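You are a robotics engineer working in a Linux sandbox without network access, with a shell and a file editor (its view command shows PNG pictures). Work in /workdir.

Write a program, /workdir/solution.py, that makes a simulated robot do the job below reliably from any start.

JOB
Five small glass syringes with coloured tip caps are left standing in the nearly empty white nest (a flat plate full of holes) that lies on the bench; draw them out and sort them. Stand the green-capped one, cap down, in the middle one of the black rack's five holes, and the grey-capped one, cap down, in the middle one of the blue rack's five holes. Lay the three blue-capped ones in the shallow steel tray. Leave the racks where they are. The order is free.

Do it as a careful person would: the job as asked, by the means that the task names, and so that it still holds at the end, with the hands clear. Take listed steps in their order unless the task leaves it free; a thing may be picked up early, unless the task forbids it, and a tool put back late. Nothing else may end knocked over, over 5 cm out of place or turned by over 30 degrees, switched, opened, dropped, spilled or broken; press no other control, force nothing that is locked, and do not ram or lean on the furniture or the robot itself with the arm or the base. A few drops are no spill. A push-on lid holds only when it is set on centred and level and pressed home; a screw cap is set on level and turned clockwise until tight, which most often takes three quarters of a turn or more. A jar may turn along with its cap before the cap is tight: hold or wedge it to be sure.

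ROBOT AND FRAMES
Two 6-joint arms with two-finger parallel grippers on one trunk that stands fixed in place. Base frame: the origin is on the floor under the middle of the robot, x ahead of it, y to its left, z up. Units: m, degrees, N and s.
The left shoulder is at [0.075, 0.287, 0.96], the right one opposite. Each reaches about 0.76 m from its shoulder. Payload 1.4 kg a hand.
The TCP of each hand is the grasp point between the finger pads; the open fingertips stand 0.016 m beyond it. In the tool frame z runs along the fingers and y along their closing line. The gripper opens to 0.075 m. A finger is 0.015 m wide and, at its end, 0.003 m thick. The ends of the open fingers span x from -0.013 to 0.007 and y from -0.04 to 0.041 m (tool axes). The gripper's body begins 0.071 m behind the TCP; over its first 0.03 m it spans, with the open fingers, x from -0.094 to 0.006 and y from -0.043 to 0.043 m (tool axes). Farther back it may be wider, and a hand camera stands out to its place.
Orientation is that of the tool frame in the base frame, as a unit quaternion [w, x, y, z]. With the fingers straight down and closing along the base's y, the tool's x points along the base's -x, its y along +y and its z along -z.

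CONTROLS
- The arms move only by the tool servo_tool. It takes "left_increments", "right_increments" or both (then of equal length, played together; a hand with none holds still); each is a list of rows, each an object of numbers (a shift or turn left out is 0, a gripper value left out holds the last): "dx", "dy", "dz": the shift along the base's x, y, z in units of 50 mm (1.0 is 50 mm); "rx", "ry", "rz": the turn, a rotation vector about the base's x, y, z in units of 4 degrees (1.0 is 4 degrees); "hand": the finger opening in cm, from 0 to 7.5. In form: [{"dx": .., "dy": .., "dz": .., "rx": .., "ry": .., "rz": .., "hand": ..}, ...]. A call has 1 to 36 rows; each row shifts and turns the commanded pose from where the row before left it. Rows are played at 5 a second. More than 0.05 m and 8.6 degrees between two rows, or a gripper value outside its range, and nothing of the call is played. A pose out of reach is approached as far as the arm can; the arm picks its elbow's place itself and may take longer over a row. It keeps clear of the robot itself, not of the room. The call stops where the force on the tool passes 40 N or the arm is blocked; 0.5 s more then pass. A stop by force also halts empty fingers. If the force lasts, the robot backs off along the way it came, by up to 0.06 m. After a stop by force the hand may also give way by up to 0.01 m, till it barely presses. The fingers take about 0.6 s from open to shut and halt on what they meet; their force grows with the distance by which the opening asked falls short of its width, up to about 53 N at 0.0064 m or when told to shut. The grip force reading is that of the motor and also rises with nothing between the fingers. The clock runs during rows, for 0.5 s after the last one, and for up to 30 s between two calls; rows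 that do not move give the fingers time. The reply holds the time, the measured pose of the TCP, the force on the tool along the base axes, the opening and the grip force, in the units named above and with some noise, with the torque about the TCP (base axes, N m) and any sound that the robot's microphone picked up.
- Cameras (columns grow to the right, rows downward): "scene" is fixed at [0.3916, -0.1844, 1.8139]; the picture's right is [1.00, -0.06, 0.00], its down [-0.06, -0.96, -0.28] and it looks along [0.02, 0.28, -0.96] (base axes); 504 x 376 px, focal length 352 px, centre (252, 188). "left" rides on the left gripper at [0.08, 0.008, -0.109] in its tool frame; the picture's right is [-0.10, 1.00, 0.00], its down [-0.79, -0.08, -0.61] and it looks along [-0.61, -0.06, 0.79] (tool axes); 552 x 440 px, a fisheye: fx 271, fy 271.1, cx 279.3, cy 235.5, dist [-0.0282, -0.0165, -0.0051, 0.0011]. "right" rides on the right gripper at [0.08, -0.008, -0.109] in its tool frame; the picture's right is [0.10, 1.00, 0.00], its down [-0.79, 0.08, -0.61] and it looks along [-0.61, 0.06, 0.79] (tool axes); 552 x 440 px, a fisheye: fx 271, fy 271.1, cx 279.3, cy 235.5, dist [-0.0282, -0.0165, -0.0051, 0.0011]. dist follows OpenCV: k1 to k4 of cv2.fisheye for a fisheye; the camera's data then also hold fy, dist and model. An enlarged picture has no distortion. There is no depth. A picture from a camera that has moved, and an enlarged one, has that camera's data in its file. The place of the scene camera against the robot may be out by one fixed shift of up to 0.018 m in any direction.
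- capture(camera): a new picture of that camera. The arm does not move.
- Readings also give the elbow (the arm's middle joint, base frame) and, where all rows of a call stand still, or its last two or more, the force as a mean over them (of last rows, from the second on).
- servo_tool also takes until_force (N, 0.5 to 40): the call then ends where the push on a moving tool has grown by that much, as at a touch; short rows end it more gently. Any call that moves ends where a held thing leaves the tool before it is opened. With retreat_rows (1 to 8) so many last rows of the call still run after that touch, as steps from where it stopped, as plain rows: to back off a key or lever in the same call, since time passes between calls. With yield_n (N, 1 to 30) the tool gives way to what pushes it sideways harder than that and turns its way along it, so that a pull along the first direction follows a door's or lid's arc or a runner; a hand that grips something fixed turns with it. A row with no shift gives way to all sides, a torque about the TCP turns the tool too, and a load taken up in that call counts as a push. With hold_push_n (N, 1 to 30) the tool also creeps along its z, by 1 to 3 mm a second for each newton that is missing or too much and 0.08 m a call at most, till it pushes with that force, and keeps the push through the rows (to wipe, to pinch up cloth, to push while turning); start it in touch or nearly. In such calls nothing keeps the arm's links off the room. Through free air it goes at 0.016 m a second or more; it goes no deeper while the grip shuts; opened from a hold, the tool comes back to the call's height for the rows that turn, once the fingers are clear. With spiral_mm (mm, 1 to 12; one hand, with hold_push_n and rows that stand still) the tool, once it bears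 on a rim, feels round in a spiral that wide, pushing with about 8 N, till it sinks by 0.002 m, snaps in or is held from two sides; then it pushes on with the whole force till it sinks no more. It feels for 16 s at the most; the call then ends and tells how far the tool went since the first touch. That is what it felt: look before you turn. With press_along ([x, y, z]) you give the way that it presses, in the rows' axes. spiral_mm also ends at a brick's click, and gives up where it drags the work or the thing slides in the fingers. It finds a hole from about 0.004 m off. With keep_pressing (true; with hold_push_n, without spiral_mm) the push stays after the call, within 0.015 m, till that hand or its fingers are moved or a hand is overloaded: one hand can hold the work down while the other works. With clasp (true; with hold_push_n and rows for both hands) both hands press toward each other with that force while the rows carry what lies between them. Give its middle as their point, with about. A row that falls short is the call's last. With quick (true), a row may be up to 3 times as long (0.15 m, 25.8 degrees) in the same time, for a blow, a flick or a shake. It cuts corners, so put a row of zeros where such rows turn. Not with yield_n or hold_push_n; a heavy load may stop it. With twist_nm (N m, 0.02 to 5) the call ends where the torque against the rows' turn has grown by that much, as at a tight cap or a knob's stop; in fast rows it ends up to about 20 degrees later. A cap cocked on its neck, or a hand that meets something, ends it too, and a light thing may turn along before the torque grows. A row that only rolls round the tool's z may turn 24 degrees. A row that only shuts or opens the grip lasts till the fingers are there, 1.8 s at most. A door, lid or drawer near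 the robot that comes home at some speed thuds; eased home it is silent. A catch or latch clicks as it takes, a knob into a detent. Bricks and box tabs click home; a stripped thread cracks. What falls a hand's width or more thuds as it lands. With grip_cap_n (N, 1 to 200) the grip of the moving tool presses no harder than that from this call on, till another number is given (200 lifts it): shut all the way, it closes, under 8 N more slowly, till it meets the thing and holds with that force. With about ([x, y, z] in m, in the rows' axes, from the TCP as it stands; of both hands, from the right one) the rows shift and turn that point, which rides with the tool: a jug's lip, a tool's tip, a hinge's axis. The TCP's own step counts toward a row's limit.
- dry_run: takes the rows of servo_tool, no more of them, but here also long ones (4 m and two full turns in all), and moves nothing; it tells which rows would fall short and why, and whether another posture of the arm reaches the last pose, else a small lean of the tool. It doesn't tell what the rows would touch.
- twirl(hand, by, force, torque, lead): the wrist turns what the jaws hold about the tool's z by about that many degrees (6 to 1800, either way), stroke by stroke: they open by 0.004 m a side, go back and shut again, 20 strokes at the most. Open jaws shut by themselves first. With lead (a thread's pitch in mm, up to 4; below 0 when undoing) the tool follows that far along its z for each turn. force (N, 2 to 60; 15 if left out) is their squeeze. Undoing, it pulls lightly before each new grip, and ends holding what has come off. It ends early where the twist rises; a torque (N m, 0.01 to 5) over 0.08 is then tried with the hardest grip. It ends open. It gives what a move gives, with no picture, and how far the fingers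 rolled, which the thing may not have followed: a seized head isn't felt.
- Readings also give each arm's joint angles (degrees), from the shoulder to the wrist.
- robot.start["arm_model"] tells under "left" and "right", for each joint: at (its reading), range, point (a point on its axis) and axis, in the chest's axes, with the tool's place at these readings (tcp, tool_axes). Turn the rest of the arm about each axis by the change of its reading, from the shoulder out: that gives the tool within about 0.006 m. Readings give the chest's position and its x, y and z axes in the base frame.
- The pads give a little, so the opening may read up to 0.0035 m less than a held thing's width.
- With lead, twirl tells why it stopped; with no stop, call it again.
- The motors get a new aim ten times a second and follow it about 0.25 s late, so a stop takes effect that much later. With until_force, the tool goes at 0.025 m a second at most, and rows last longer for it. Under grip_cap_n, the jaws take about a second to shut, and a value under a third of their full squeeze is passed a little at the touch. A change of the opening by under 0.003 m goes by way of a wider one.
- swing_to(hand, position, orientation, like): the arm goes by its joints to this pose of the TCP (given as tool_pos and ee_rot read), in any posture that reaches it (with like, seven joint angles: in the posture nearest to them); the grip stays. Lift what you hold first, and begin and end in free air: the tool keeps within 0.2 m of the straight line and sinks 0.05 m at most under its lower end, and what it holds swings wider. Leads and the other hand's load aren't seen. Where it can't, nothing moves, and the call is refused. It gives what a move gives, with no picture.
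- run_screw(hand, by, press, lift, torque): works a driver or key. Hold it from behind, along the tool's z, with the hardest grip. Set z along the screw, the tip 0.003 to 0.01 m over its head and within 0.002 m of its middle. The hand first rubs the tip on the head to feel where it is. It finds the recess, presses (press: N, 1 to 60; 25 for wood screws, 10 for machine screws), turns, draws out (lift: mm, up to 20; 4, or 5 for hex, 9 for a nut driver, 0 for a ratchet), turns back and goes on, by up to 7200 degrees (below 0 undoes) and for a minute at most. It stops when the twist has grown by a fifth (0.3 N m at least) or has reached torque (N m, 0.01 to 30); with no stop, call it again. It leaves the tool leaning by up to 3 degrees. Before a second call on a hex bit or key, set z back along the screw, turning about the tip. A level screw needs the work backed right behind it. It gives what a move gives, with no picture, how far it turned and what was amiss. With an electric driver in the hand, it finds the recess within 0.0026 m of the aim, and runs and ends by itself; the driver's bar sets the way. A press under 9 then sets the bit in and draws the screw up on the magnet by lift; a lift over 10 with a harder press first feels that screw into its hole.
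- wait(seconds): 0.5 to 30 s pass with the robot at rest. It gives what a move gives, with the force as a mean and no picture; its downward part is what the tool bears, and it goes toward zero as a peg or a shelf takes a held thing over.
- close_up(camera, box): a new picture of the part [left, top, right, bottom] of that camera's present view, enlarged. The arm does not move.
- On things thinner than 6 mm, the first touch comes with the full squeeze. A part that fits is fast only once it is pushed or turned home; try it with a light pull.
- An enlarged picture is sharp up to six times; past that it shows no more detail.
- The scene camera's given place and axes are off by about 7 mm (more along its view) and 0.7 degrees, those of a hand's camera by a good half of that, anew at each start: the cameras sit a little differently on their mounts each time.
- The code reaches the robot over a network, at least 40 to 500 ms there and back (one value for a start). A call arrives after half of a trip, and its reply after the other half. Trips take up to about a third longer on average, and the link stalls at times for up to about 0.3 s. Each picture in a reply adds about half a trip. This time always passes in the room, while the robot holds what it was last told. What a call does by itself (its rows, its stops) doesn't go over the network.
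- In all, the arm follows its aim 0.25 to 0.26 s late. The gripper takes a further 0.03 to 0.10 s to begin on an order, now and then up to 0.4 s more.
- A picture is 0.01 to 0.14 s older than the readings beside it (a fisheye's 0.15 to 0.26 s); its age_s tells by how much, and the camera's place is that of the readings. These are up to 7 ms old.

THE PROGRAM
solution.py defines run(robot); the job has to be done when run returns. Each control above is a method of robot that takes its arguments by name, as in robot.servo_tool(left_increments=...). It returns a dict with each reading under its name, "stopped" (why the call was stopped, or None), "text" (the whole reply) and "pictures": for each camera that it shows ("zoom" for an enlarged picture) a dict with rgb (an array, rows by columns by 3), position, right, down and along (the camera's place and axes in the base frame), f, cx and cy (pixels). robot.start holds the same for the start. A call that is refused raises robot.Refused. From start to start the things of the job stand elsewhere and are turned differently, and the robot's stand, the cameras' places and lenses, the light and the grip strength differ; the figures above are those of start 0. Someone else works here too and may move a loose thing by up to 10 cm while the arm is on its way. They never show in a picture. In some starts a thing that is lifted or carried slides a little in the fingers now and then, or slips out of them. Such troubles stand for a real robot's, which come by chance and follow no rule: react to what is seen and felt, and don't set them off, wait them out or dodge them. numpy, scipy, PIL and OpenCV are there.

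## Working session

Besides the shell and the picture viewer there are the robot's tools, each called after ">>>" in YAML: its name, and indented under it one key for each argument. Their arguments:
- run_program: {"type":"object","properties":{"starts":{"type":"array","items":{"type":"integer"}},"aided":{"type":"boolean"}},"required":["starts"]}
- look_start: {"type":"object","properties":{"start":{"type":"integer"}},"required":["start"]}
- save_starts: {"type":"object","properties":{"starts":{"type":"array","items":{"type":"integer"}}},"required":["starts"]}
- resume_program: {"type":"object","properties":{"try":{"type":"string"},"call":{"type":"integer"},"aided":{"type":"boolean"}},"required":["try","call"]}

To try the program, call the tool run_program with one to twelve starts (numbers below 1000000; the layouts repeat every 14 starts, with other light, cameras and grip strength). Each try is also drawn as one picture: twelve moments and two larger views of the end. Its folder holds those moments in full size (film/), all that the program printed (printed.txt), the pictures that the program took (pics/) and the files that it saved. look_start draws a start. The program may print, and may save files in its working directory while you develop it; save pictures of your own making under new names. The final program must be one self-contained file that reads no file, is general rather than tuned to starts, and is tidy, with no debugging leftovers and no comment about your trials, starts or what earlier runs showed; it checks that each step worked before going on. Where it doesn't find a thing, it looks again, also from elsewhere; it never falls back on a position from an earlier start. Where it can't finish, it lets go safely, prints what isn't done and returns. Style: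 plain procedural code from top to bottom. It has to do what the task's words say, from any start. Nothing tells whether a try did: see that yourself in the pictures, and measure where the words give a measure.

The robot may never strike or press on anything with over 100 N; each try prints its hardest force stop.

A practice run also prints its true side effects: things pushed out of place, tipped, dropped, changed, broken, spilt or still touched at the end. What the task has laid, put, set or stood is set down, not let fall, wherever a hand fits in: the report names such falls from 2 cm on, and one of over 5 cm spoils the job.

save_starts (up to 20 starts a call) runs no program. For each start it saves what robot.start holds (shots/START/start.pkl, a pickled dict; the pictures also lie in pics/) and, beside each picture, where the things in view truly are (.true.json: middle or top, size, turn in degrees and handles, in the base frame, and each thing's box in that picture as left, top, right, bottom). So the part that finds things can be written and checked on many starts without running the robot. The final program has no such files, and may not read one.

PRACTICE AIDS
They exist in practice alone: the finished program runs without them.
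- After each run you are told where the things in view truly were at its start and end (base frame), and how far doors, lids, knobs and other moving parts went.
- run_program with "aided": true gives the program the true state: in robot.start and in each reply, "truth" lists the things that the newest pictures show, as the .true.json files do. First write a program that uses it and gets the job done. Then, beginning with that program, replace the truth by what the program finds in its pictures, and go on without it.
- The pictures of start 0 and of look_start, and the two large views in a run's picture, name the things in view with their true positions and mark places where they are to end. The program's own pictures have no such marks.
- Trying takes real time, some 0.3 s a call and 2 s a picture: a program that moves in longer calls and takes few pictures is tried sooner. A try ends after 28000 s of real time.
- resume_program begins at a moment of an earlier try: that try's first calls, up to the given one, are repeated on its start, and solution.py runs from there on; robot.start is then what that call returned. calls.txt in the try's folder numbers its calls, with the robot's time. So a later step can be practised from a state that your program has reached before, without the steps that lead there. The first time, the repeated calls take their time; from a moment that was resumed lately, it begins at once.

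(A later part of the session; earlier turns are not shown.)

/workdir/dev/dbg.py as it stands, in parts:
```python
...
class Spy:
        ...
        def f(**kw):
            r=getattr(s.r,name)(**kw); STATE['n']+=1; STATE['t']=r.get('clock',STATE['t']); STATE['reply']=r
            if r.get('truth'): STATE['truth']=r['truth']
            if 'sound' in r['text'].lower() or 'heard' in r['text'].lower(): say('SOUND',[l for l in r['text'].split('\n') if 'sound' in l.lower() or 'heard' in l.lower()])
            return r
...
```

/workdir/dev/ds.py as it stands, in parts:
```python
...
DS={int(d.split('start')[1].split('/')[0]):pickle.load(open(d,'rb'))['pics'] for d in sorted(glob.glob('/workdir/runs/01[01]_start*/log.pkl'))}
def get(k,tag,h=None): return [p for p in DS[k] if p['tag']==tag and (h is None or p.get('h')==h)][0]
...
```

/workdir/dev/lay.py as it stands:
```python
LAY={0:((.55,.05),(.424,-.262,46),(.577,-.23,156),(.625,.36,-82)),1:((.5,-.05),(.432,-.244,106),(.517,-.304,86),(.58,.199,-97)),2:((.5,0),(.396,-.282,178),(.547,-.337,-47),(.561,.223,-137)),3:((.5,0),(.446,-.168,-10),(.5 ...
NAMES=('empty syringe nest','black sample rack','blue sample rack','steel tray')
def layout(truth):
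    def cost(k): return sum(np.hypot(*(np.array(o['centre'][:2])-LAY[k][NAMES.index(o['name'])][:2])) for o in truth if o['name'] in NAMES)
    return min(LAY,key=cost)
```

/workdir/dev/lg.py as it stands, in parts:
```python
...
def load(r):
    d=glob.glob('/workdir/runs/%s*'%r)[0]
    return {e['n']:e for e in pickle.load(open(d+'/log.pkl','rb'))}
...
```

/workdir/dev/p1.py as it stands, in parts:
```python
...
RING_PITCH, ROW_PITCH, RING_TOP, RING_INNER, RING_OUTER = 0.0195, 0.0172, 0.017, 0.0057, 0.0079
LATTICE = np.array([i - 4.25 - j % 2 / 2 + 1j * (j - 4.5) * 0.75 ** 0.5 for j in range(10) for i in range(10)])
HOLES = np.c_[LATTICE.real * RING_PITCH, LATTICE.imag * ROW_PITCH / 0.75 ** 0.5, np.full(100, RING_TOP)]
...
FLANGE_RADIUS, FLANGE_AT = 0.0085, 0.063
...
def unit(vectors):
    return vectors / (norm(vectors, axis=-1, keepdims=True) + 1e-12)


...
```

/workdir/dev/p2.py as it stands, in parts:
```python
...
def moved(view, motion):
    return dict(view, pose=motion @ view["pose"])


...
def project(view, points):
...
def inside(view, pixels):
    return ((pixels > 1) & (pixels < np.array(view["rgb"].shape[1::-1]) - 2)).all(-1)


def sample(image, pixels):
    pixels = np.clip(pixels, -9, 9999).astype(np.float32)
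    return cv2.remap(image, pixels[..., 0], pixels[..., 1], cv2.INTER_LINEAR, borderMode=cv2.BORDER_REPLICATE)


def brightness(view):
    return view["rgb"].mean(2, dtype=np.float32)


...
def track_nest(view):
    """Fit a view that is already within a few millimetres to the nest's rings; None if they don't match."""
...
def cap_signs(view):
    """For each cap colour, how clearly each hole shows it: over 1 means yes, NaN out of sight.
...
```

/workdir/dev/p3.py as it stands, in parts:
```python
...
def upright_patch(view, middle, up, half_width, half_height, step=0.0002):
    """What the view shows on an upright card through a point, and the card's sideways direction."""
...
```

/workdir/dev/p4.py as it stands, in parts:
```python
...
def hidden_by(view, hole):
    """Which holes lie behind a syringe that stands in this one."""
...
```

View /workdir/pics/a.png

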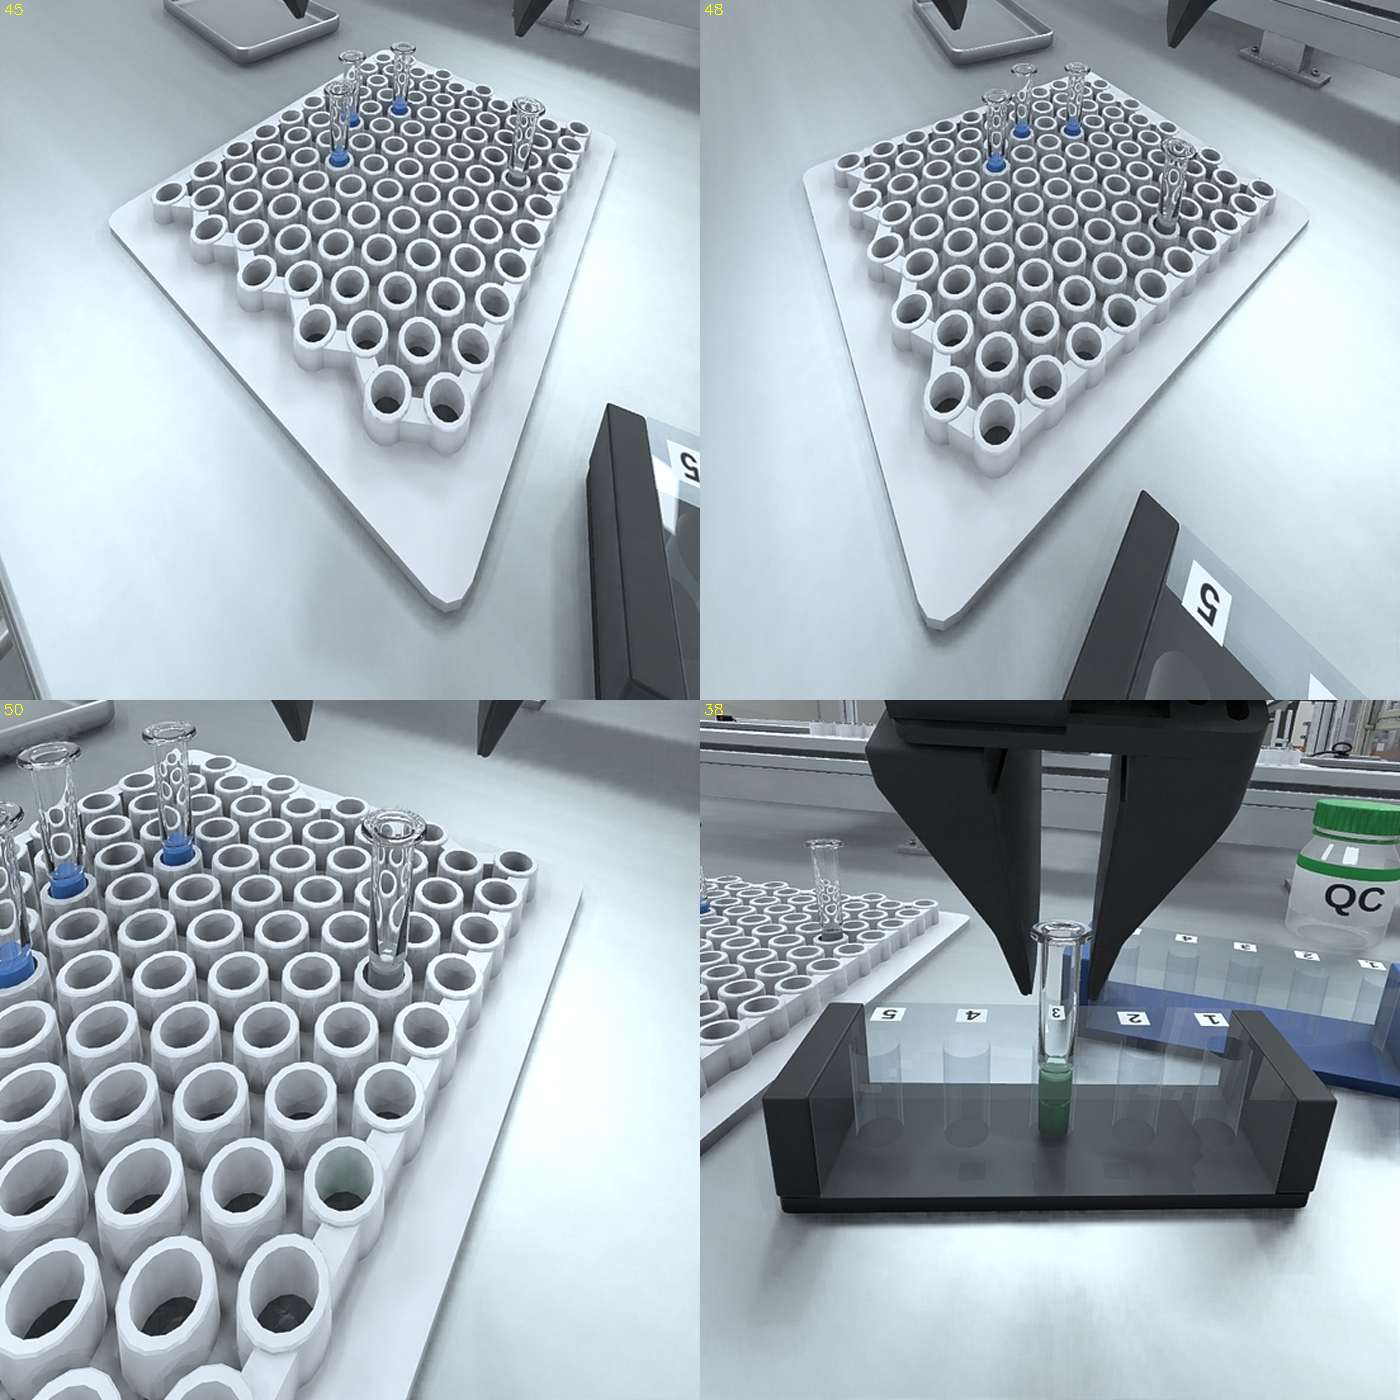

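```bash
cd /workdir; cat dev/ds.py dev/t8.py; ls dev; python - <<'E'
exec(open('/workdir/dev/ds.py').read())
for k in DS: print(k,[(e.get('tag'),e.get('h')) for e in DS[k]][:60]); break
E
```

```text
import pickle,glob,numpy as np,cv2
for f in ('base','vis','rack','lay'): exec(open(f'/workdir/dev/{f}.py').read())
DS={int(d.split('start')[1].split('/')[0]):pickle.load(open(d,'rb'))['pics'] for d in sorted(glob.glob('/workdir/runs/01[01]_start*/log.pkl'))}
def get(k,tag,h=None): return [p for p in DS[k] if p['tag']==tag and (h is None or p.get('h')==h)][0]
def show(ims,cols,size=None,out='/workdir/pics/a.png',names=None):
    ims=[np.ascontiguousarray(i if i.ndim==3 else np.dstack([i]*3)).astype(np.uint8) for i in ims]
    if size: ims=[cv2.resize(i,None,fx=size/max(i.shape[:2]),fy=size/max(i.shape[:2]),interpolation=cv2.INTER_AREA if size<max(i.shape[:2]) else cv2.INTER_CUBIC) for i in ims]
    H=max(i.shape[0] for i in ims); W=max(i.shape[1] for i in ims); rows=-(-len(ims)//cols)
    M=np.zeros((rows*H,cols*W,3),np.uint8)
    for n,i in enumerate(ims):
        if names: cv2.putText(i,str(names[n]),(3,14),0,.5,(255,255,0),1)
        M[n//cols*H:n//cols*H+i.shape[0],n%cols*W:n%cols*W+i.shape[1]]=i
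    cv2.imwrite(out,M[...,::-1])
import pickle,glob,time
exec(open('/workdir/dev/ds.py').read())
exec(open('/workdir/dev/p1.py').read()); exec(open('/workdir/dev/p2.py').read())
def V(pic): return dict(pic,pose=camera_pose(pic))
def err(place,t,sym=180): return '(%d,%d,%d)'%(round((place[0,3]-t[0])*1000),round((place[1,3]-t[1])*1000),round((np.degrees(yaw_of(place))-(t[2] if len(t)>2 else 0)+sym/2)%sym-sym/2))
if __name__=='__main__':
  pics=[(k,'park',get(k,'scene')['pic']) for k in DS]+[(k,'start',pickle.load(open(f'shots/{k}/start.pkl','rb'))['pictures']['scene']) for k in range(14) if k not in DS]
  for k,tag,pic in pics:
    v=V(pic); t=time.time()
    print(k,tag,'nest',[err(p,LAY[k][0]) for p in nest_candidates(v)][:2],end=' ')
    for n,i in (('black rack',1),('blue rack',2)): c=rack_candidates(v,n,*WORK_AREA); print(n,err(c[0][1],LAY[k][i]),'%.2f/%.2f'%(c[0][0],c[1][0]),end=' ')
    c=tray_candidates(v,*WORK_AREA); print('tray',err(c[0][1],LAY[k][3]),'%.2f'%c[0][0],'%.1fs'%(time.time()-t))
b.sh
base.py
dbg.py
ds.py
e1.py
e2.py
e3.py
e4.py
e5.py
kin.py
lay.py
lg.py
mk.sh
mont.py
mv.py
nv.pkl
p1.py
p2.py
p3.py
p4.py
rack.py
rv.pkl
t1.py
t10.py
t11.py
t12.py
t13.py
t14.py
t15.py
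t16.py
t2.py
t3.py
t4.py
t5.py
t6.py
t7.py
t8.py
t9.py
vis.py
1 [('scene', None), ('scene empty syringe nest', None), ('scene black sample rack', None), ('scene blue sample rack', None), ('scene steel tray', None), ('B', 'right'), ('tips', 'right'), ('A', 'right'), ('Az', 'right'), ('C', 'right'), ('black sample rack', 'right'), ('black sample rack z', 'right'), ('blue sample rack', 'right'), ('blue sample rack z', 'right'), ('B', 'left'), ('tips', 'left'), ('A', 'left'), ('Az', 'left'), ('C', 'left'), ('tray', 'left'), ('tray z', 'left')]
```

```bash
cd /workdir; python - <<'E'
import pickle
x=pickle.load(open('/workdir/dev/nv.pkl','rb')); print(type(x), len(x), list(x)[:30] if isinstance(x,dict) else x[0][:2])
E
grep -l nv.pkl dev/*.py; cat dev/t10.py | head -40
```

```text
<class 'dict'> 56 [('right', 1, 'B'), ('right', 1, 'A'), ('right', 1, 'Az'), ('right', 1, 'C'), ('right', 10, 'B'), ('right', 10, 'A'), ('right', 10, 'Az'), ('right', 10, 'C'), ('right', 11, 'B'), ('right', 11, 'A'), ('right', 11, 'Az'), ('right', 11, 'C'), ('right', 13, 'B'), ('right', 13, 'A'), ('right', 13, 'Az'), ('right', 13, 'C'), ('right', 4, 'B'), ('right', 4, 'A'), ('right', 4, 'Az'), ('right', 4, 'C'), ('right', 7, 'B'), ('right', 7, 'A'), ('right', 7, 'Az'), ('right', 7, 'C'), ('right', 8, 'B'), ('right', 8, 'A'), ('right', 8, 'Az'), ('right', 8, 'C'), ('left', 1, 'B'), ('left', 1, 'A')]
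dev/t13.py
dev/t14.py
__name__='x'
exec(open('/workdir/dev/t8.py').read())
for k in DS:
    h='right'; N=on_bench(*LAY[k][0],0)
    z=V(get(k,'A',h)['pic']); f=find_nest(moved(z,inv(N))); X=inv(z['pose'])@N@f['pose']
    for n,i in (('black',1),('blue',2)):
      for tag in ('',' z'):
        v=V(get(k,f'{n} sample rack'+tag)['pic']); v['pose']=v['pose']@X; t=time.time()
        c=rack_candidates(v,n+' rack',np.array(LAY[k][i][:2])-.2,np.array(LAY[k][i][:2])+.2)
        f=find_rack(moved(v,inv(c[0][1]))); print(k,n+tag,err(c[0][1],LAY[k][i]),'%.2f/%.2f'%(c[0][0],c[1][0]),end=' ')
        if f is None: print('FAIL'); continue
        R=on_bench(*LAY[k][i][:2],np.radians(LAY[k][i][2])); w=dict(v,pose=R@f['pose']); print(*f['q'],'h %.1f'%(f['pose'][2,3]*1000),end=' ')
        g=track_nest(moved(w,inv(N)))
        if g is not None:
            T=g['pose']@inv(f['pose']); print('nest h %.1f'%(g['pose'][2,3]*1000),'rack in nest',((apply(N@T,[0,0,.035])-[*LAY[k][i][:2],.835])*1000).round(1),np.degrees(turn_of(inv(R)@N@T)).round(2),end='')
        print()
```

```bash
cd /workdir; cat > dev/t17.py <<'E'
__name__='x'
exec(open('/workdir/dev/lg.py').read())
NV=pickle.load(open('/workdir/dev/nv.pkl','rb'))
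views={}
for key,v in NV.items():
    if v is not None and key[2] in('Az','C'): views[key]=v
L=load('013')
for n in (11,13,15,17,45,48,50):
    e=L[n]; views[('r013',n,'')]=track_nest(moved(e['view'],inv(e['places']['nest'])))
pickle.dump(views,open('/workdir/dev/nv2.pkl','wb'))
print(len(views))
E
python dev/t17.py; cat > dev/t18.py <<'E'
__name__='x'
exec(open('/workdir/dev/lg.py').read())
views=pickle.load(open('/workdir/dev/nv2.pkl','rb'))
def odd(view):
    towards = unit((view["pose"][:3, 3] - HOLES) * (1, 1, 0))[:, None]
    s,t=np.mgrid[-0.0075:0.0076:0.00075,-0.0075:0.0076:0.00075].reshape(2,-1,1)
    keep=np.hypot(s,t)[:,0]<0.0075; s,t=s[keep],t[keep]
    pixels=project(view,HOLES[:,None]+t*towards+s*np.cross(towards,(0,0,1)))
    P=np.log(sample(cv2.GaussianBlur(brightness(view),(0,0),.7),pixels)+8)
    ring=(np.hypot(s,t)[:,0]>0.0059)
    behind=(abs(s[:,0])<0.005)&(t[:,0]<0.003)
    P-=P[:,ring&~behind].mean(1,keepdims=True)
    seen=inside(view,pixels).all(1)
    nb=(norm(HOLES[:,None]-HOLES,axis=2)+9*~seen).argsort(1)[:,1:13]
    D=abs(P-np.median(P[nb],1))
    far=D[:,behind].mean(1); near=D[:,ring&~behind].mean(1)
    return np.where(seen,far,np.nan),np.where(seen,near,np.nan)
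if 1:
  for k,v in views.items():
    if v is None: continue
    far,near=odd(v); sg=cap_signs(v)
    hid=np.zeros(100,bool); 
    for h in (3,63,66,75):
        if k[0]=='r013' and k[1]>40 and h==3: continue
        hid|=hidden_by(v,h); hid[h]=True
    h16=hid[16]; hid|=hidden_by(v,16); hid[16]=True
    sc=far-near
    o=np.where(hid,np.nan,sc); j=np.nanargmax(o)
    print(k,'hid' if h16 else '   ','16: far %.3f near %.3f'%(far[16],near[16]),'med %.3f'%np.nanmedian(far),'other',j,'far %.3f near %.3f'%(far[j],near[j]),'old %.1f'%sg['grey'][16])
E
python dev/t18.py
```

```text
35
('right', 1, 'Az') hid 16: far 0.468 near 0.102 med 0.043 other 87 far 0.169 near 0.047 old -0.2
('right', 1, 'C') hid 16: far 0.200 near 0.111 med 0.051 other 37 far 0.128 near 0.029 old 0.8
('right', 10, 'Az') hid 16: far 0.310 near 0.142 med 0.036 other 7 far 0.123 near 0.025 old 0.2
('right', 10, 'C') hid 16: far 0.115 near 0.081 med 0.052 other 49 far 0.090 near 0.039 old 1.6
('right', 11, 'Az') hid 16: far 0.388 near 0.115 med 0.037 other 87 far 0.117 near 0.026 old -0.1
('right', 11, 'C') hid 16: far 0.301 near 0.116 med 0.052 other 65 far 0.140 near 0.034 old -0.2
('right', 13, 'Az') hid 16: far 0.390 near 0.080 med 0.037 other 7 far 0.106 near 0.018 old 0.0
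('right', 13, 'C') hid 16: far 0.271 near 0.093 med 0.043 other 36 far 0.094 near 0.017 old -0.2
('right', 4, 'Az') hid 16: far 0.410 near 0.117 med 0.035 other 87 far 0.129 near 0.032 old 0.2
('right', 4, 'C') hid 16: far 0.259 near 0.076 med 0.046 other 38 far 0.094 near 0.028 old 0.8
('right', 7, 'Az') hid 16: far 0.370 near 0.172 med 0.041 other 87 far 0.169 near 0.058 old 0.3
('right', 7, 'C') hid 16: far 0.151 near 0.089 med 0.053 other 87 far 0.113 near 0.051 old 1.2
('right', 8, 'Az') hid 16: far 0.405 near 0.121 med 0.040 other 87 far 0.137 near 0.032 old 0.2
('right', 8, 'C') hid 16: far 0.271 near 0.111 med 0.059 other 46 far 0.100 near 0.035 old 0.4
('left', 1, 'Az')     16: far 0.124 near 0.041 med 0.037 other 56 far 0.147 near 0.035 old 0.6
('left', 1, 'C')     16: far 0.194 near 0.055 med 0.048 other 47 far 0.157 near 0.045 old 1.4
('left', 10, 'Az')     16: far 0.144 near 0.042 med 0.037 other 90 far 0.089 near 0.018 old 2.6
('left', 10, 'C')     16: far 0.151 near 0.052 med 0.047 other 37 far 0.087 near 0.026 old 2.8
('left', 11, 'Az')     16: far 0.116 near 0.062 med 0.036 other 90 far 0.091 near 0.013 old 0.7
('left', 11, 'C')     16: far 0.139 near 0.069 med 0.046 other 65 far 0.123 near 0.039 old 1.6
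('left', 13, 'Az')     16: far 0.127 near 0.033 med 0.034 other 90 far 0.085 near 0.016 old 1.3
('left', 13, 'C')     16: far 0.138 near 0.045 med 0.050 other 96 far 0.087 near 0.023 old 1.1
('left', 4, 'Az')     16: far 0.132 near 0.050 med 0.031 other 56 far 0.137 near 0.035 old 1.1
('left', 4, 'C')     16: far 0.143 near 0.075 med 0.048 other 56 far 0.159 near 0.044 old 1.5
('left', 7, 'Az')     16: far 0.135 near 0.038 med 0.036 other 56 far 0.151 near 0.027 old 1.1
('left', 7, 'C')     16: far 0.187 near 0.049 med 0.044 other 56 far 0.227 near 0.045 old 1.7
('left', 8, 'Az')     16: far 0.122 near 0.031 med 0.033 other 56 far 0.134 near 0.026 old 0.8
('left', 8, 'C')     16: far 0.106 near 0.067 med 0.043 other 14 far 0.092 near 0.018 old 0.6
('r013', 11, '') hid 16: far 0.393 near 0.155 med 0.042 other 7 far 0.128 near 0.028 old -0.2
('r013', 13, '') hid 16: far 0.348 near 0.202 med 0.058 other 59 far 0.380 near 0.021 old 0.3
('r013', 15, '') hid 16: far 0.400 near 0.220 med 0.074 other 8 far 0.211 near 0.025 old 0.4
('r013', 17, '') hid 16: far 0.403 near 0.218 med 0.129 other 8 far 0.360 near 0.060 old 0.3
('r013', 45, '')     16: far 0.188 near 0.049 med 0.034 other 87 far 0.154 near 0.053 old 0.5
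('r013', 48, '')     16: far 0.223 near 0.045 med 0.038 other 8 far 0.109 near 0.016 old 1.2
('r013', 50, '')     16: far 0.155 near 0.052 med 0.054 other 86 far 0.163 near 0.026 old 0.5
```

```bash
cd /workdir; cat > dev/t19.py <<'E'
__name__='x'
exec(open('/workdir/dev/lg.py').read())
views=pickle.load(open('/workdir/dev/nv2.pkl','rb'))
ims=[];al=[]
TH=np.c_[LATTICE.real*.02,LATTICE.imag*.02,np.zeros(100)]
for k,v in views.items():
    if v is None: continue
    for h in (16,63):
        if h==16 and not (k[0]=='left' or (k[0]=='r013' and k[1]>40)): continue
        p=upright_patch(v,TH[h]+(0,0,.04),np.array([0,0,1.]),.014,.035,.0002)[0][::-1]
        al.append(p)
        if h==16: ims.append(p)
ims=[np.mean(ims,0),np.mean(al,0)]+ims
M=np.vstack([np.hstack(ims[:9]),np.hstack(ims[9:18])])
cv2.imwrite('pics/a.png',M)
E
python dev/t19.py
```

```text
[ WARN:0@1.079] global loadsave.cpp:1063 imwrite_ Unsupported depth image for selected encoder is fallbacked to CV_8U.
```

View /workdir/pics/a.png

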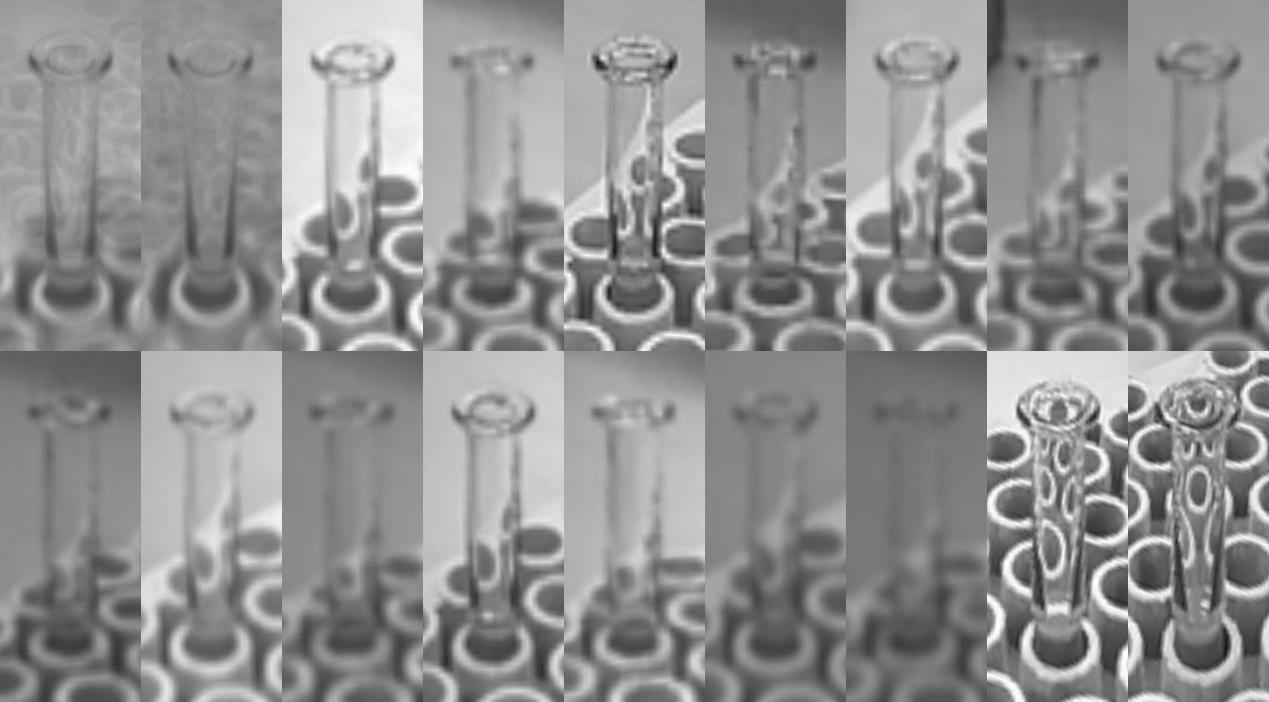

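```bash
cd /workdir; cat > dev/t20.py <<'E'
__name__='x'
exec(open('/workdir/dev/lg.py').read())
views=pickle.load(open('/workdir/dev/nv2.pkl','rb'))
TH=np.c_[LATTICE.real*.02,LATTICE.imag*.02,np.zeros(100)]
def feats(view):
    img=np.log(cv2.GaussianBlur(brightness(view),(0,0),.7)+8)
    side=unit(np.cross(view['pose'][:3,3]-TH,(0,0,1)))
    def at(s,z):
        s,z=np.broadcast_arrays(s,z); px=project(view,TH[:,None]+side[:,None]*s.reshape(-1,1)+z.reshape(-1,1)*(0,0,1))
        return np.where(inside(view,px),sample(img,px),np.nan).reshape(100,*s.shape)
    sg=np.array([-1,1])[:,None]
    z=np.arange(.025,.058,.001)
    out=[]
    for off in (-.0005,0,.0005):
        edge=(at(off+sg*.0063,z)+at(off+sg*.0036,z))/2-np.minimum(at(off+sg*.0051,z),at(off+sg*.0046,z))
        e=np.clip(edge,-.2,.2).mean(2)
        zz=np.arange(.0615,.0641,.0005)
        fl=at(off+sg*.0098,zz).mean(2)-np.minimum(at(off+sg*.0078,zz),at(off+sg*.007,zz)).mean(2)
        out.append(np.c_[e.min(1),e.mean(1),np.clip(fl,-.3,.3).min(1)])
    return np.array(out)
P=[];N=[]
for k,v in views.items():
    if v is None: continue
    F=feats(v); sg=cap_signs(v)
    hid=np.zeros(100,bool); 
    for h in (3,63,66,75):
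        if k[0]=='r013' and k[1]>40 and h==3: continue
        hid|=hidden_by(v,h); hid[h]=True
    h16=hid[16]; hid|=hidden_by(v,16); hid[16]=True
    sc=(F[...,0]/.06+F[...,2]/.2).max(0); f=F.max(0)
    o=np.where(hid,np.nan,sc); j=np.nanargmax(o); g=np.clip(sg['grey'],-1,1.5); tot=sc+g; j2=np.nanargmax(np.where(hid,np.nan,tot))
    print(k,'hid' if h16 else '   ','16',f[16],'63',f[63],'sc',sc[[16,63,75,66]],'other',j,f[j],sc[j].round(2),'| tot',tot[16].round(1),tot[j2].round(1))
E
python dev/t20.py 2>&1 | grep -v Warn
```

```text
('right', 1, 'Az') hid 16 [0.04 0.05 0.3 ] 63 [0.03 0.04 0.24] sc [2.09 1.16 2.68 1.92] other 11 [0.04 0.04 0.3 ] 2.13 | tot 1.9 1.6
('right', 1, 'C') hid 16 [0.06 0.08 0.3 ] 63 [0.06 0.07 0.3 ] sc [ 2.5   2.54 -0.51  1.93] other 14 [0.09 0.1  0.11] 2.04 | tot 3.3 1.9
('right', 10, 'Az') hid 16 [0.02 0.04 0.3 ] 63 [0.02 0.06 0.12] sc [1.8  0.61 2.5  2.35] other 12 [0.02 0.03 0.3 ] 1.77 | tot 2.0 1.6
('right', 10, 'C') hid 16 [0.04 0.05 0.3 ] 63 [0.06 0.06 0.3 ] sc [2.22 2.44 1.62 1.64] other 13 [0.07 0.09 0.12] 1.76 | tot 3.7 1.5
('right', 11, 'Az') hid 16 [0.04 0.04 0.07] 63 [0.05 0.07 0.3 ] sc [0.47 2.38 2.56 2.6 ] other 1 [0.04 0.05 0.3 ] 2.09 | tot 0.3 1.9
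('right', 11, 'C') hid 16 [0.05 0.06 0.3 ] 63 [0.03 0.04 0.3 ] sc [2.27 1.93 1.96 2.27] other 12 [0.01 0.04 0.3 ] 1.73 | tot 2.1 1.8
('right', 13, 'Az') hid 16 [0.04 0.06 0.1 ] 63 [0.07 0.07 0.3 ] sc [0.39 2.63 2.35 2.68] other 1 [0.03 0.03 0.3 ] 2.04 | tot 0.4 1.7
('right', 13, 'C') hid 16 [0.05 0.06 0.3 ] 63 [0.05 0.05 0.3 ] sc [2.32 2.27 1.73 1.67] other 43 [0.05 0.08 0.16] 1.71 | tot 2.2 0.8
('right', 4, 'Az') hid 16 [ 0.04  0.05 -0.17] 63 [0.08 0.08 0.27] sc [-0.25  2.42  1.28  2.  ] other 25 [0.07 0.08 0.13] 1.76 | tot -0.1 1.8
('right', 4, 'C') hid 16 [0.07 0.08 0.3 ] 63 [0.02 0.04 0.27] sc [2.63 1.64 1.79 1.83] other 30 [0.02 0.03 0.3 ] 1.54 | tot 3.4 1.7
('right', 7, 'Az') hid 16 [0.06 0.06 0.3 ] 63 [0.08 0.09 0.05] sc [2.53 1.23 2.36 2.18] other 23 [0.03 0.06 0.3 ] 1.82 | tot 2.9 1.6
('right', 7, 'C') hid 16 [0.06 0.06 0.3 ] 63 [0.07 0.09 0.29] sc [2.54 2.64 1.76 1.26] other 1 [0.05 0.05 0.3 ] 2.27 | tot 3.8 2.0
('right', 8, 'Az') hid 16 [0.03 0.06 0.12] 63 [0.06 0.07 0.3 ] sc [1.   2.51 1.89 3.06] other 44 [0.03 0.05 0.3 ] 2.07 | tot 1.2 1.9
('right', 8, 'C') hid 16 [0.07 0.07 0.3 ] 63 [0.03 0.04 0.29] sc [2.69 1.86 2.02 1.67] other 13 [0.05 0.07 0.3 ] 2.41 | tot 3.1 1.7
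('left', 1, 'Az')     16 [0.11 0.13 0.3 ] 63 [0.05 0.08 0.02] sc [3.33 0.36 0.17 1.64] other 94 [0.03 0.04 0.3 ] 1.93 | tot 3.9 1.8
('left', 1, 'C')     16 [0.08 0.08 0.22] 63 [0.08 0.1  0.3 ] sc [2.31 2.81 1.38 1.87] other 60 [0.05 0.1  0.12] 1.38 | tot 3.7 1.4
('left', 10, 'Az')     16 [0.13 0.14 0.3 ] 63 [0.03 0.06 0.09] sc [3.62 0.79 1.71 2.1 ] other 34 [0.03 0.05 0.3 ] 2.06 | tot 5.1 2.2
('left', 10, 'C')     16 [0.1 0.1 0.3] 63 [0.08 0.08 0.3 ] sc [3.11 2.83 2.28 0.76] other 83 [0.06 0.06 0.22] 1.61 | tot 4.6 1.8
('left', 11, 'Az')     16 [0.1  0.13 0.3 ] 63 [0.03 0.07 0.15] sc [3.22 1.15 0.33 1.5 ] other 74 [0.03 0.05 0.29] 1.9 | tot 3.9 1.7
('left', 11, 'C')     16 [0.07 0.07 0.18] 63 [0.06 0.09 0.26] sc [1.95 2.36 1.84 0.91] other 42 [0.07 0.08 0.13] 1.65 | tot 3.5 1.5
('left', 13, 'Az')     16 [0.09 0.11 0.3 ] 63 [0.   0.05 0.25] sc [3.03 1.31 1.95 2.14] other 50 [0.02 0.07 0.3 ] 1.84 | tot 4.4 1.6
('left', 13, 'C')     16 [0.06 0.07 0.21] 63 [0.06 0.08 0.17] sc [2.13 1.78 1.49 1.78] other 93 [0.04 0.07 0.3 ] 2.21 | tot 3.3 2.3
('left', 4, 'Az')     16 [0.08 0.09 0.24] 63 [0.05 0.07 0.09] sc [2.42 1.23 0.78 0.78] other 72 [0.04 0.08 0.16] 1.47 | tot 3.5 1.1
('left', 4, 'C')     16 [0.04 0.05 0.19] 63 [0.07 0.1  0.3 ] sc [1.59 2.66 2.18 0.72] other 95 [0.06 0.07 0.18] 1.93 | tot 3.1 1.8
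('left', 7, 'Az')     16 [0.12 0.14 0.3 ] 63 [0.04 0.09 0.3 ] sc [3.52 2.   1.6  1.5 ] other 70 [0.04 0.08 0.3 ] 2.15 | tot 4.6 2.0
('left', 7, 'C')     16 [0.07 0.07 0.22] 63 [0.06 0.1  0.24] sc [2.32 2.13 2.43 0.94] other 95 [0.09 0.1  0.17] 2.2 | tot 3.8 2.2
('left', 8, 'Az')     16 [0.05 0.06 0.19] 63 [0.03 0.07 0.2 ] sc [1.73 1.42 0.96 0.85] other 70 [0.03 0.07 0.3 ] 2.0 | tot 2.5 1.7
('left', 8, 'C')     16 [0.03 0.04 0.13] 63 [0.03 0.05 0.07] sc [1.15 0.42 1.65 0.26] other 51 [0.03 0.05 0.25] 1.69 | tot 1.7 1.7
('r013', 11, '') hid 16 [0.04 0.05 0.3 ] 63 [0.03 0.04 0.25] sc [2.22 0.99 2.61 1.62] other 42 [0.06 0.06 0.29] 2.37 | tot 2.0 1.6
('r013', 13, '') hid 16 [0.06 0.09 0.3 ] 63 [0.03 0.05 0.3 ] sc [1.89 1.91  nan  nan] other 21 [0.03 0.06 0.27] 1.83 | tot 2.2 1.5
('r013', 15, '') hid 16 [0.05 0.1  0.3 ] 63 [ 0.02  0.07 -0.17] sc [ 2.36 -0.52  2.5    nan] other 32 [0.05 0.05 0.3 ] 2.21 | tot 2.7 1.9
('r013', 17, '') hid 16 [0.09 0.11 0.21] 63 [-0.03  0.03  0.3 ] sc [2.46 1.02 0.93 0.77] other 13 [0.06 0.08 0.3 ] 2.45 | tot 2.8 2.5
('r013', 45, '')     16 [0.05 0.07 0.3 ] 63 [-0.01  0.03  0.27] sc [2.26 0.88 2.33 2.16] other 11 [0.03 0.03 0.3 ] 1.94 | tot 2.8 1.4
('r013', 48, '')     16 [-0.02  0.01  0.3 ] 63 [-0.01  0.03  0.28] sc [1.24 1.24 2.62 3.18] other 11 [0.06 0.08 0.3 ] 2.03 | tot 2.5 1.8
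('r013', 50, '')     16 [0.11 0.11 0.3 ] 63 [nan nan nan] sc [3.27  nan 1.25 3.23] other 45 [0.09 0.09 0.15] 2.16 | tot 3.8 1.8
```

```bash
cd /workdir; cat > dev/t21.py <<'E'
__name__='x'
exec(open('/workdir/dev/lg.py').read())
views=pickle.load(open('/workdir/dev/nv2.pkl','rb'))
import time
def glass(view,known):
    eye=view['pose'][:3,3]
    angles=np.radians(np.arange(0,360,15))
    rims=HOLES[:,None]+(RING_INNER+RING_OUTER)/2*np.c_[np.cos(angles),np.sin(angles),0*angles]
    pixels=project(view,rims); seen=inside(view,pixels)
    tone=np.log(sample(cv2.GaussianBlur(brightness(view),(0,0),.7),pixels)+8)
    nb=(norm(HOLES[:,None]-HOLES,axis=2)+9*~seen.all(1)).argsort(1)[:,:13]
    dim=np.median(tone[nb],1)-tone
    sight=rims.reshape(-1,3)-eye
    part=(HOLES-eye)[:,:2]@sight[:,:2].T/(sight[:,:2]**2).sum(1)
    passing=eye+part[...,None]*sight
    beside=norm((passing-HOLES[:,None])[...,:2],axis=2)
    front=(part<1)&(part>0)
    covered=front&(beside<.005)&(passing[...,2]<FLANGE_AT)
    shadow=front&(beside<np.where(passing[...,2]>.052,.011,.0075))&(passing[...,2]<FLANGE_AT+.012)
    free=seen.ravel()&~shadow[known].any(0)
    ev=(np.clip(abs(dim.ravel()),0,.25)-.08)*free
    return covered@ev,(covered&free).sum(1),shadow,ev,covered
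for k,v in views.items():
    if v is None: continue
    known=[63,66,75]+([] if k[0]=='r013' and k[1]>40 else [3])
    t=time.time(); sc,n,sh,ev,cov=glass(v,known); t=time.time()-t
    o=np.argsort(-sc)[:3]
    sc2=glass(v,known+[16])[0]
    sc3=glass(v,[])[0]
    print(k,'16: %.2f n %d'%(sc[16],n[16]),'top',o,sc[o],'rest',sc2.argmax(),sc2.max().round(2),'blind',sc3[[3,63,66,75]])
print(t)
E
python dev/t21.py 2>&1 | grep -v Warn
```

```text
('right', 1, 'Az') 16: 6.46 n 45 top [16 17 15] [6.46 3.77 1.45] rest 99 0.26 blind [5.51 7.85 8.45 5.86]
('right', 1, 'C') 16: 0.98 n 20 top [16 17 39] [0.98 0.77 0.41] rest 39 0.41 blind [7.61 7.91 5.04 2.72]
('right', 10, 'Az') 16: 6.20 n 43 top [16 17 28] [6.2  3.86 1.53] rest 86 0.17 blind [6.03 8.47 8.7  6.48]
('right', 10, 'C') 16: 0.36 n 9 top [95 64 76] [0.47 0.45 0.42] rest 95 0.47 blind [6.66 6.95 5.78 1.62]
('right', 11, 'Az') 16: 6.49 n 43 top [16 27 28] [6.49 3.09 1.34] rest 86 1.0 blind [5.5  8.37 7.31 4.32]
('right', 11, 'C') 16: 1.87 n 28 top [16 86 76] [1.87 1.53 1.02] rest 86 1.53 blind [6.73 5.49 3.52 3.22]
('right', 13, 'Az') 16: 5.64 n 41 top [16 27 28] [5.64 2.94 0.72] rest 98 0.37 blind [5.53 8.14 7.29 3.72]
('right', 13, 'C') 16: 2.89 n 33 top [16 28 17] [2.89 1.71 0.72] rest 97 0.19 blind [6.32 5.53 2.78 3.4 ]
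('right', 4, 'Az') 16: 5.55 n 44 top [16 17 27] [5.55 1.81 0.85] rest 98 0.37 blind [5.69 7.09 6.98 3.58]
('right', 4, 'C') 16: 1.98 n 36 top [16 28 17] [1.98 1.16 0.59] rest 39 0.35 blind [6.66 5.83 3.66 3.52]
('right', 7, 'Az') 16: 6.30 n 45 top [16 17 28] [6.3  3.92 1.38] rest 86 0.45 blind [6.15 8.12 8.58 6.91]
('right', 7, 'C') 16: 2.47 n 27 top [16 15 17] [2.47 1.29 0.77] rest 64 0.5 blind [7.09 8.98 5.2  4.31]
('right', 8, 'Az') 16: 5.56 n 42 top [16 17 27] [5.56 2.65 1.33] rest 98 0.22 blind [6.21 9.48 8.18 5.47]
('right', 8, 'C') 16: 2.33 n 26 top [16 28 17] [2.33 1.64 0.34] rest 86 0.24 blind [8.2  6.86 3.7  3.61]
('left', 1, 'Az') 16: 3.96 n 27 top [16 25  6] [3.96 1.46 0.56] rest 7 0.16 blind [1.09 6.46 8.35 8.41]
('left', 1, 'C') 16: 3.33 n 27 top [16 25  6] [3.33 1.36 0.51] rest 46 0.45 blind [1.08 6.95 5.15 8.89]
('left', 10, 'Az') 16: 3.77 n 31 top [16 24  7] [3.77 1.26 0.46] rest 79 0.1 blind [1.07 6.94 6.99 7.62]
('left', 10, 'C') 16: 3.16 n 32 top [16 24 34] [3.16 0.98 0.7 ] rest 99 0.26 blind [1.02 7.01 4.28 7.8 ]
('left', 11, 'Az') 16: 3.10 n 28 top [16 25  7] [3.1  0.62 0.6 ] rest 8 0.09 blind [1.02 6.1  6.03 7.37]
('left', 11, 'C') 16: 2.31 n 29 top [34 16 25] [2.36 2.31 1.54] rest 99 0.64 blind [0.95 5.87 2.04 4.37]
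('left', 13, 'Az') 16: 3.84 n 27 top [16 25  6] [3.84 1.51 0.58] rest 13 0.52 blind [0.96 6.02 7.76 7.9 ]
('left', 13, 'C') 16: 3.18 n 29 top [16 25 79] [3.18 0.68 0.52] rest 79 0.52 blind [1.07 6.54 5.39 9.8 ]
('left', 4, 'Az') 16: 3.89 n 25 top [16 25  6] [3.89 2.56 0.49] rest 13 0.21 blind [1.06 6.76 6.97 7.68]
('left', 4, 'C') 16: 3.18 n 24 top [16 25 35] [3.18 2.38 1.54] rest 13 0.47 blind [1.02 6.1  3.78 8.78]
('left', 7, 'Az') 16: 4.34 n 27 top [16 25  6] [4.34 2.52 0.53] rest 13 0.45 blind [1.08 5.99 8.41 7.7 ]
('left', 7, 'C') 16: 3.36 n 24 top [16 25 35] [3.36 1.98 1.18] rest 19 0.61 blind [ 1.05  7.32  4.48 10.33]
('left', 8, 'Az') 16: 3.91 n 26 top [16 25  6] [3.91 1.85 0.4 ] rest 7 0.21 blind [1.05 6.5  6.25 6.88]
('left', 8, 'C') 16: 2.44 n 25 top [16 25 99] [2.44 1.72 0.41] rest 99 0.41 blind [0.9  5.16 2.07 7.55]
('r013', 11, '') 16: 6.28 n 43 top [16 17 28] [6.28 3.84 1.31] rest 95 0.34 blind [6.02 8.07 8.55 5.58]
('r013', 13, '') 16: 3.34 n 25 top [16 27 28] [3.34 2.03 1.64] rest 59 1.55 blind [8.99 8.8  8.27 5.99]
('r013', 15, '') 16: 1.09 n 10 top [47 59 36] [3.9  2.38 2.08] rest 47 3.9 blind [10.43  9.05  7.6   5.75]
('r013', 17, '') 16: 0.20 n 2 top [36 24 47] [13.12 12.44  7.8 ] rest 36 13.12 blind [9.45 8.62 5.75 6.18]
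('r013', 45, '') 16: 8.14 n 58 top [16 17 15] [8.14 3.49 1.54] rest 99 0.21 blind [-2.2   8.56  8.21  5.04]
('r013', 48, '') 16: 9.22 n 59 top [16 27  4] [9.22 4.55 1.3 ] rest 86 0.7 blind [-2.42  8.32  8.78  4.3 ]
('r013', 50, '') 16: 8.61 n 59 top [16 27 28] [8.61 3.62 2.16] rest 0 0.0 blind [-3.06  3.39 10.31  5.49]
0.03165149688720703
```

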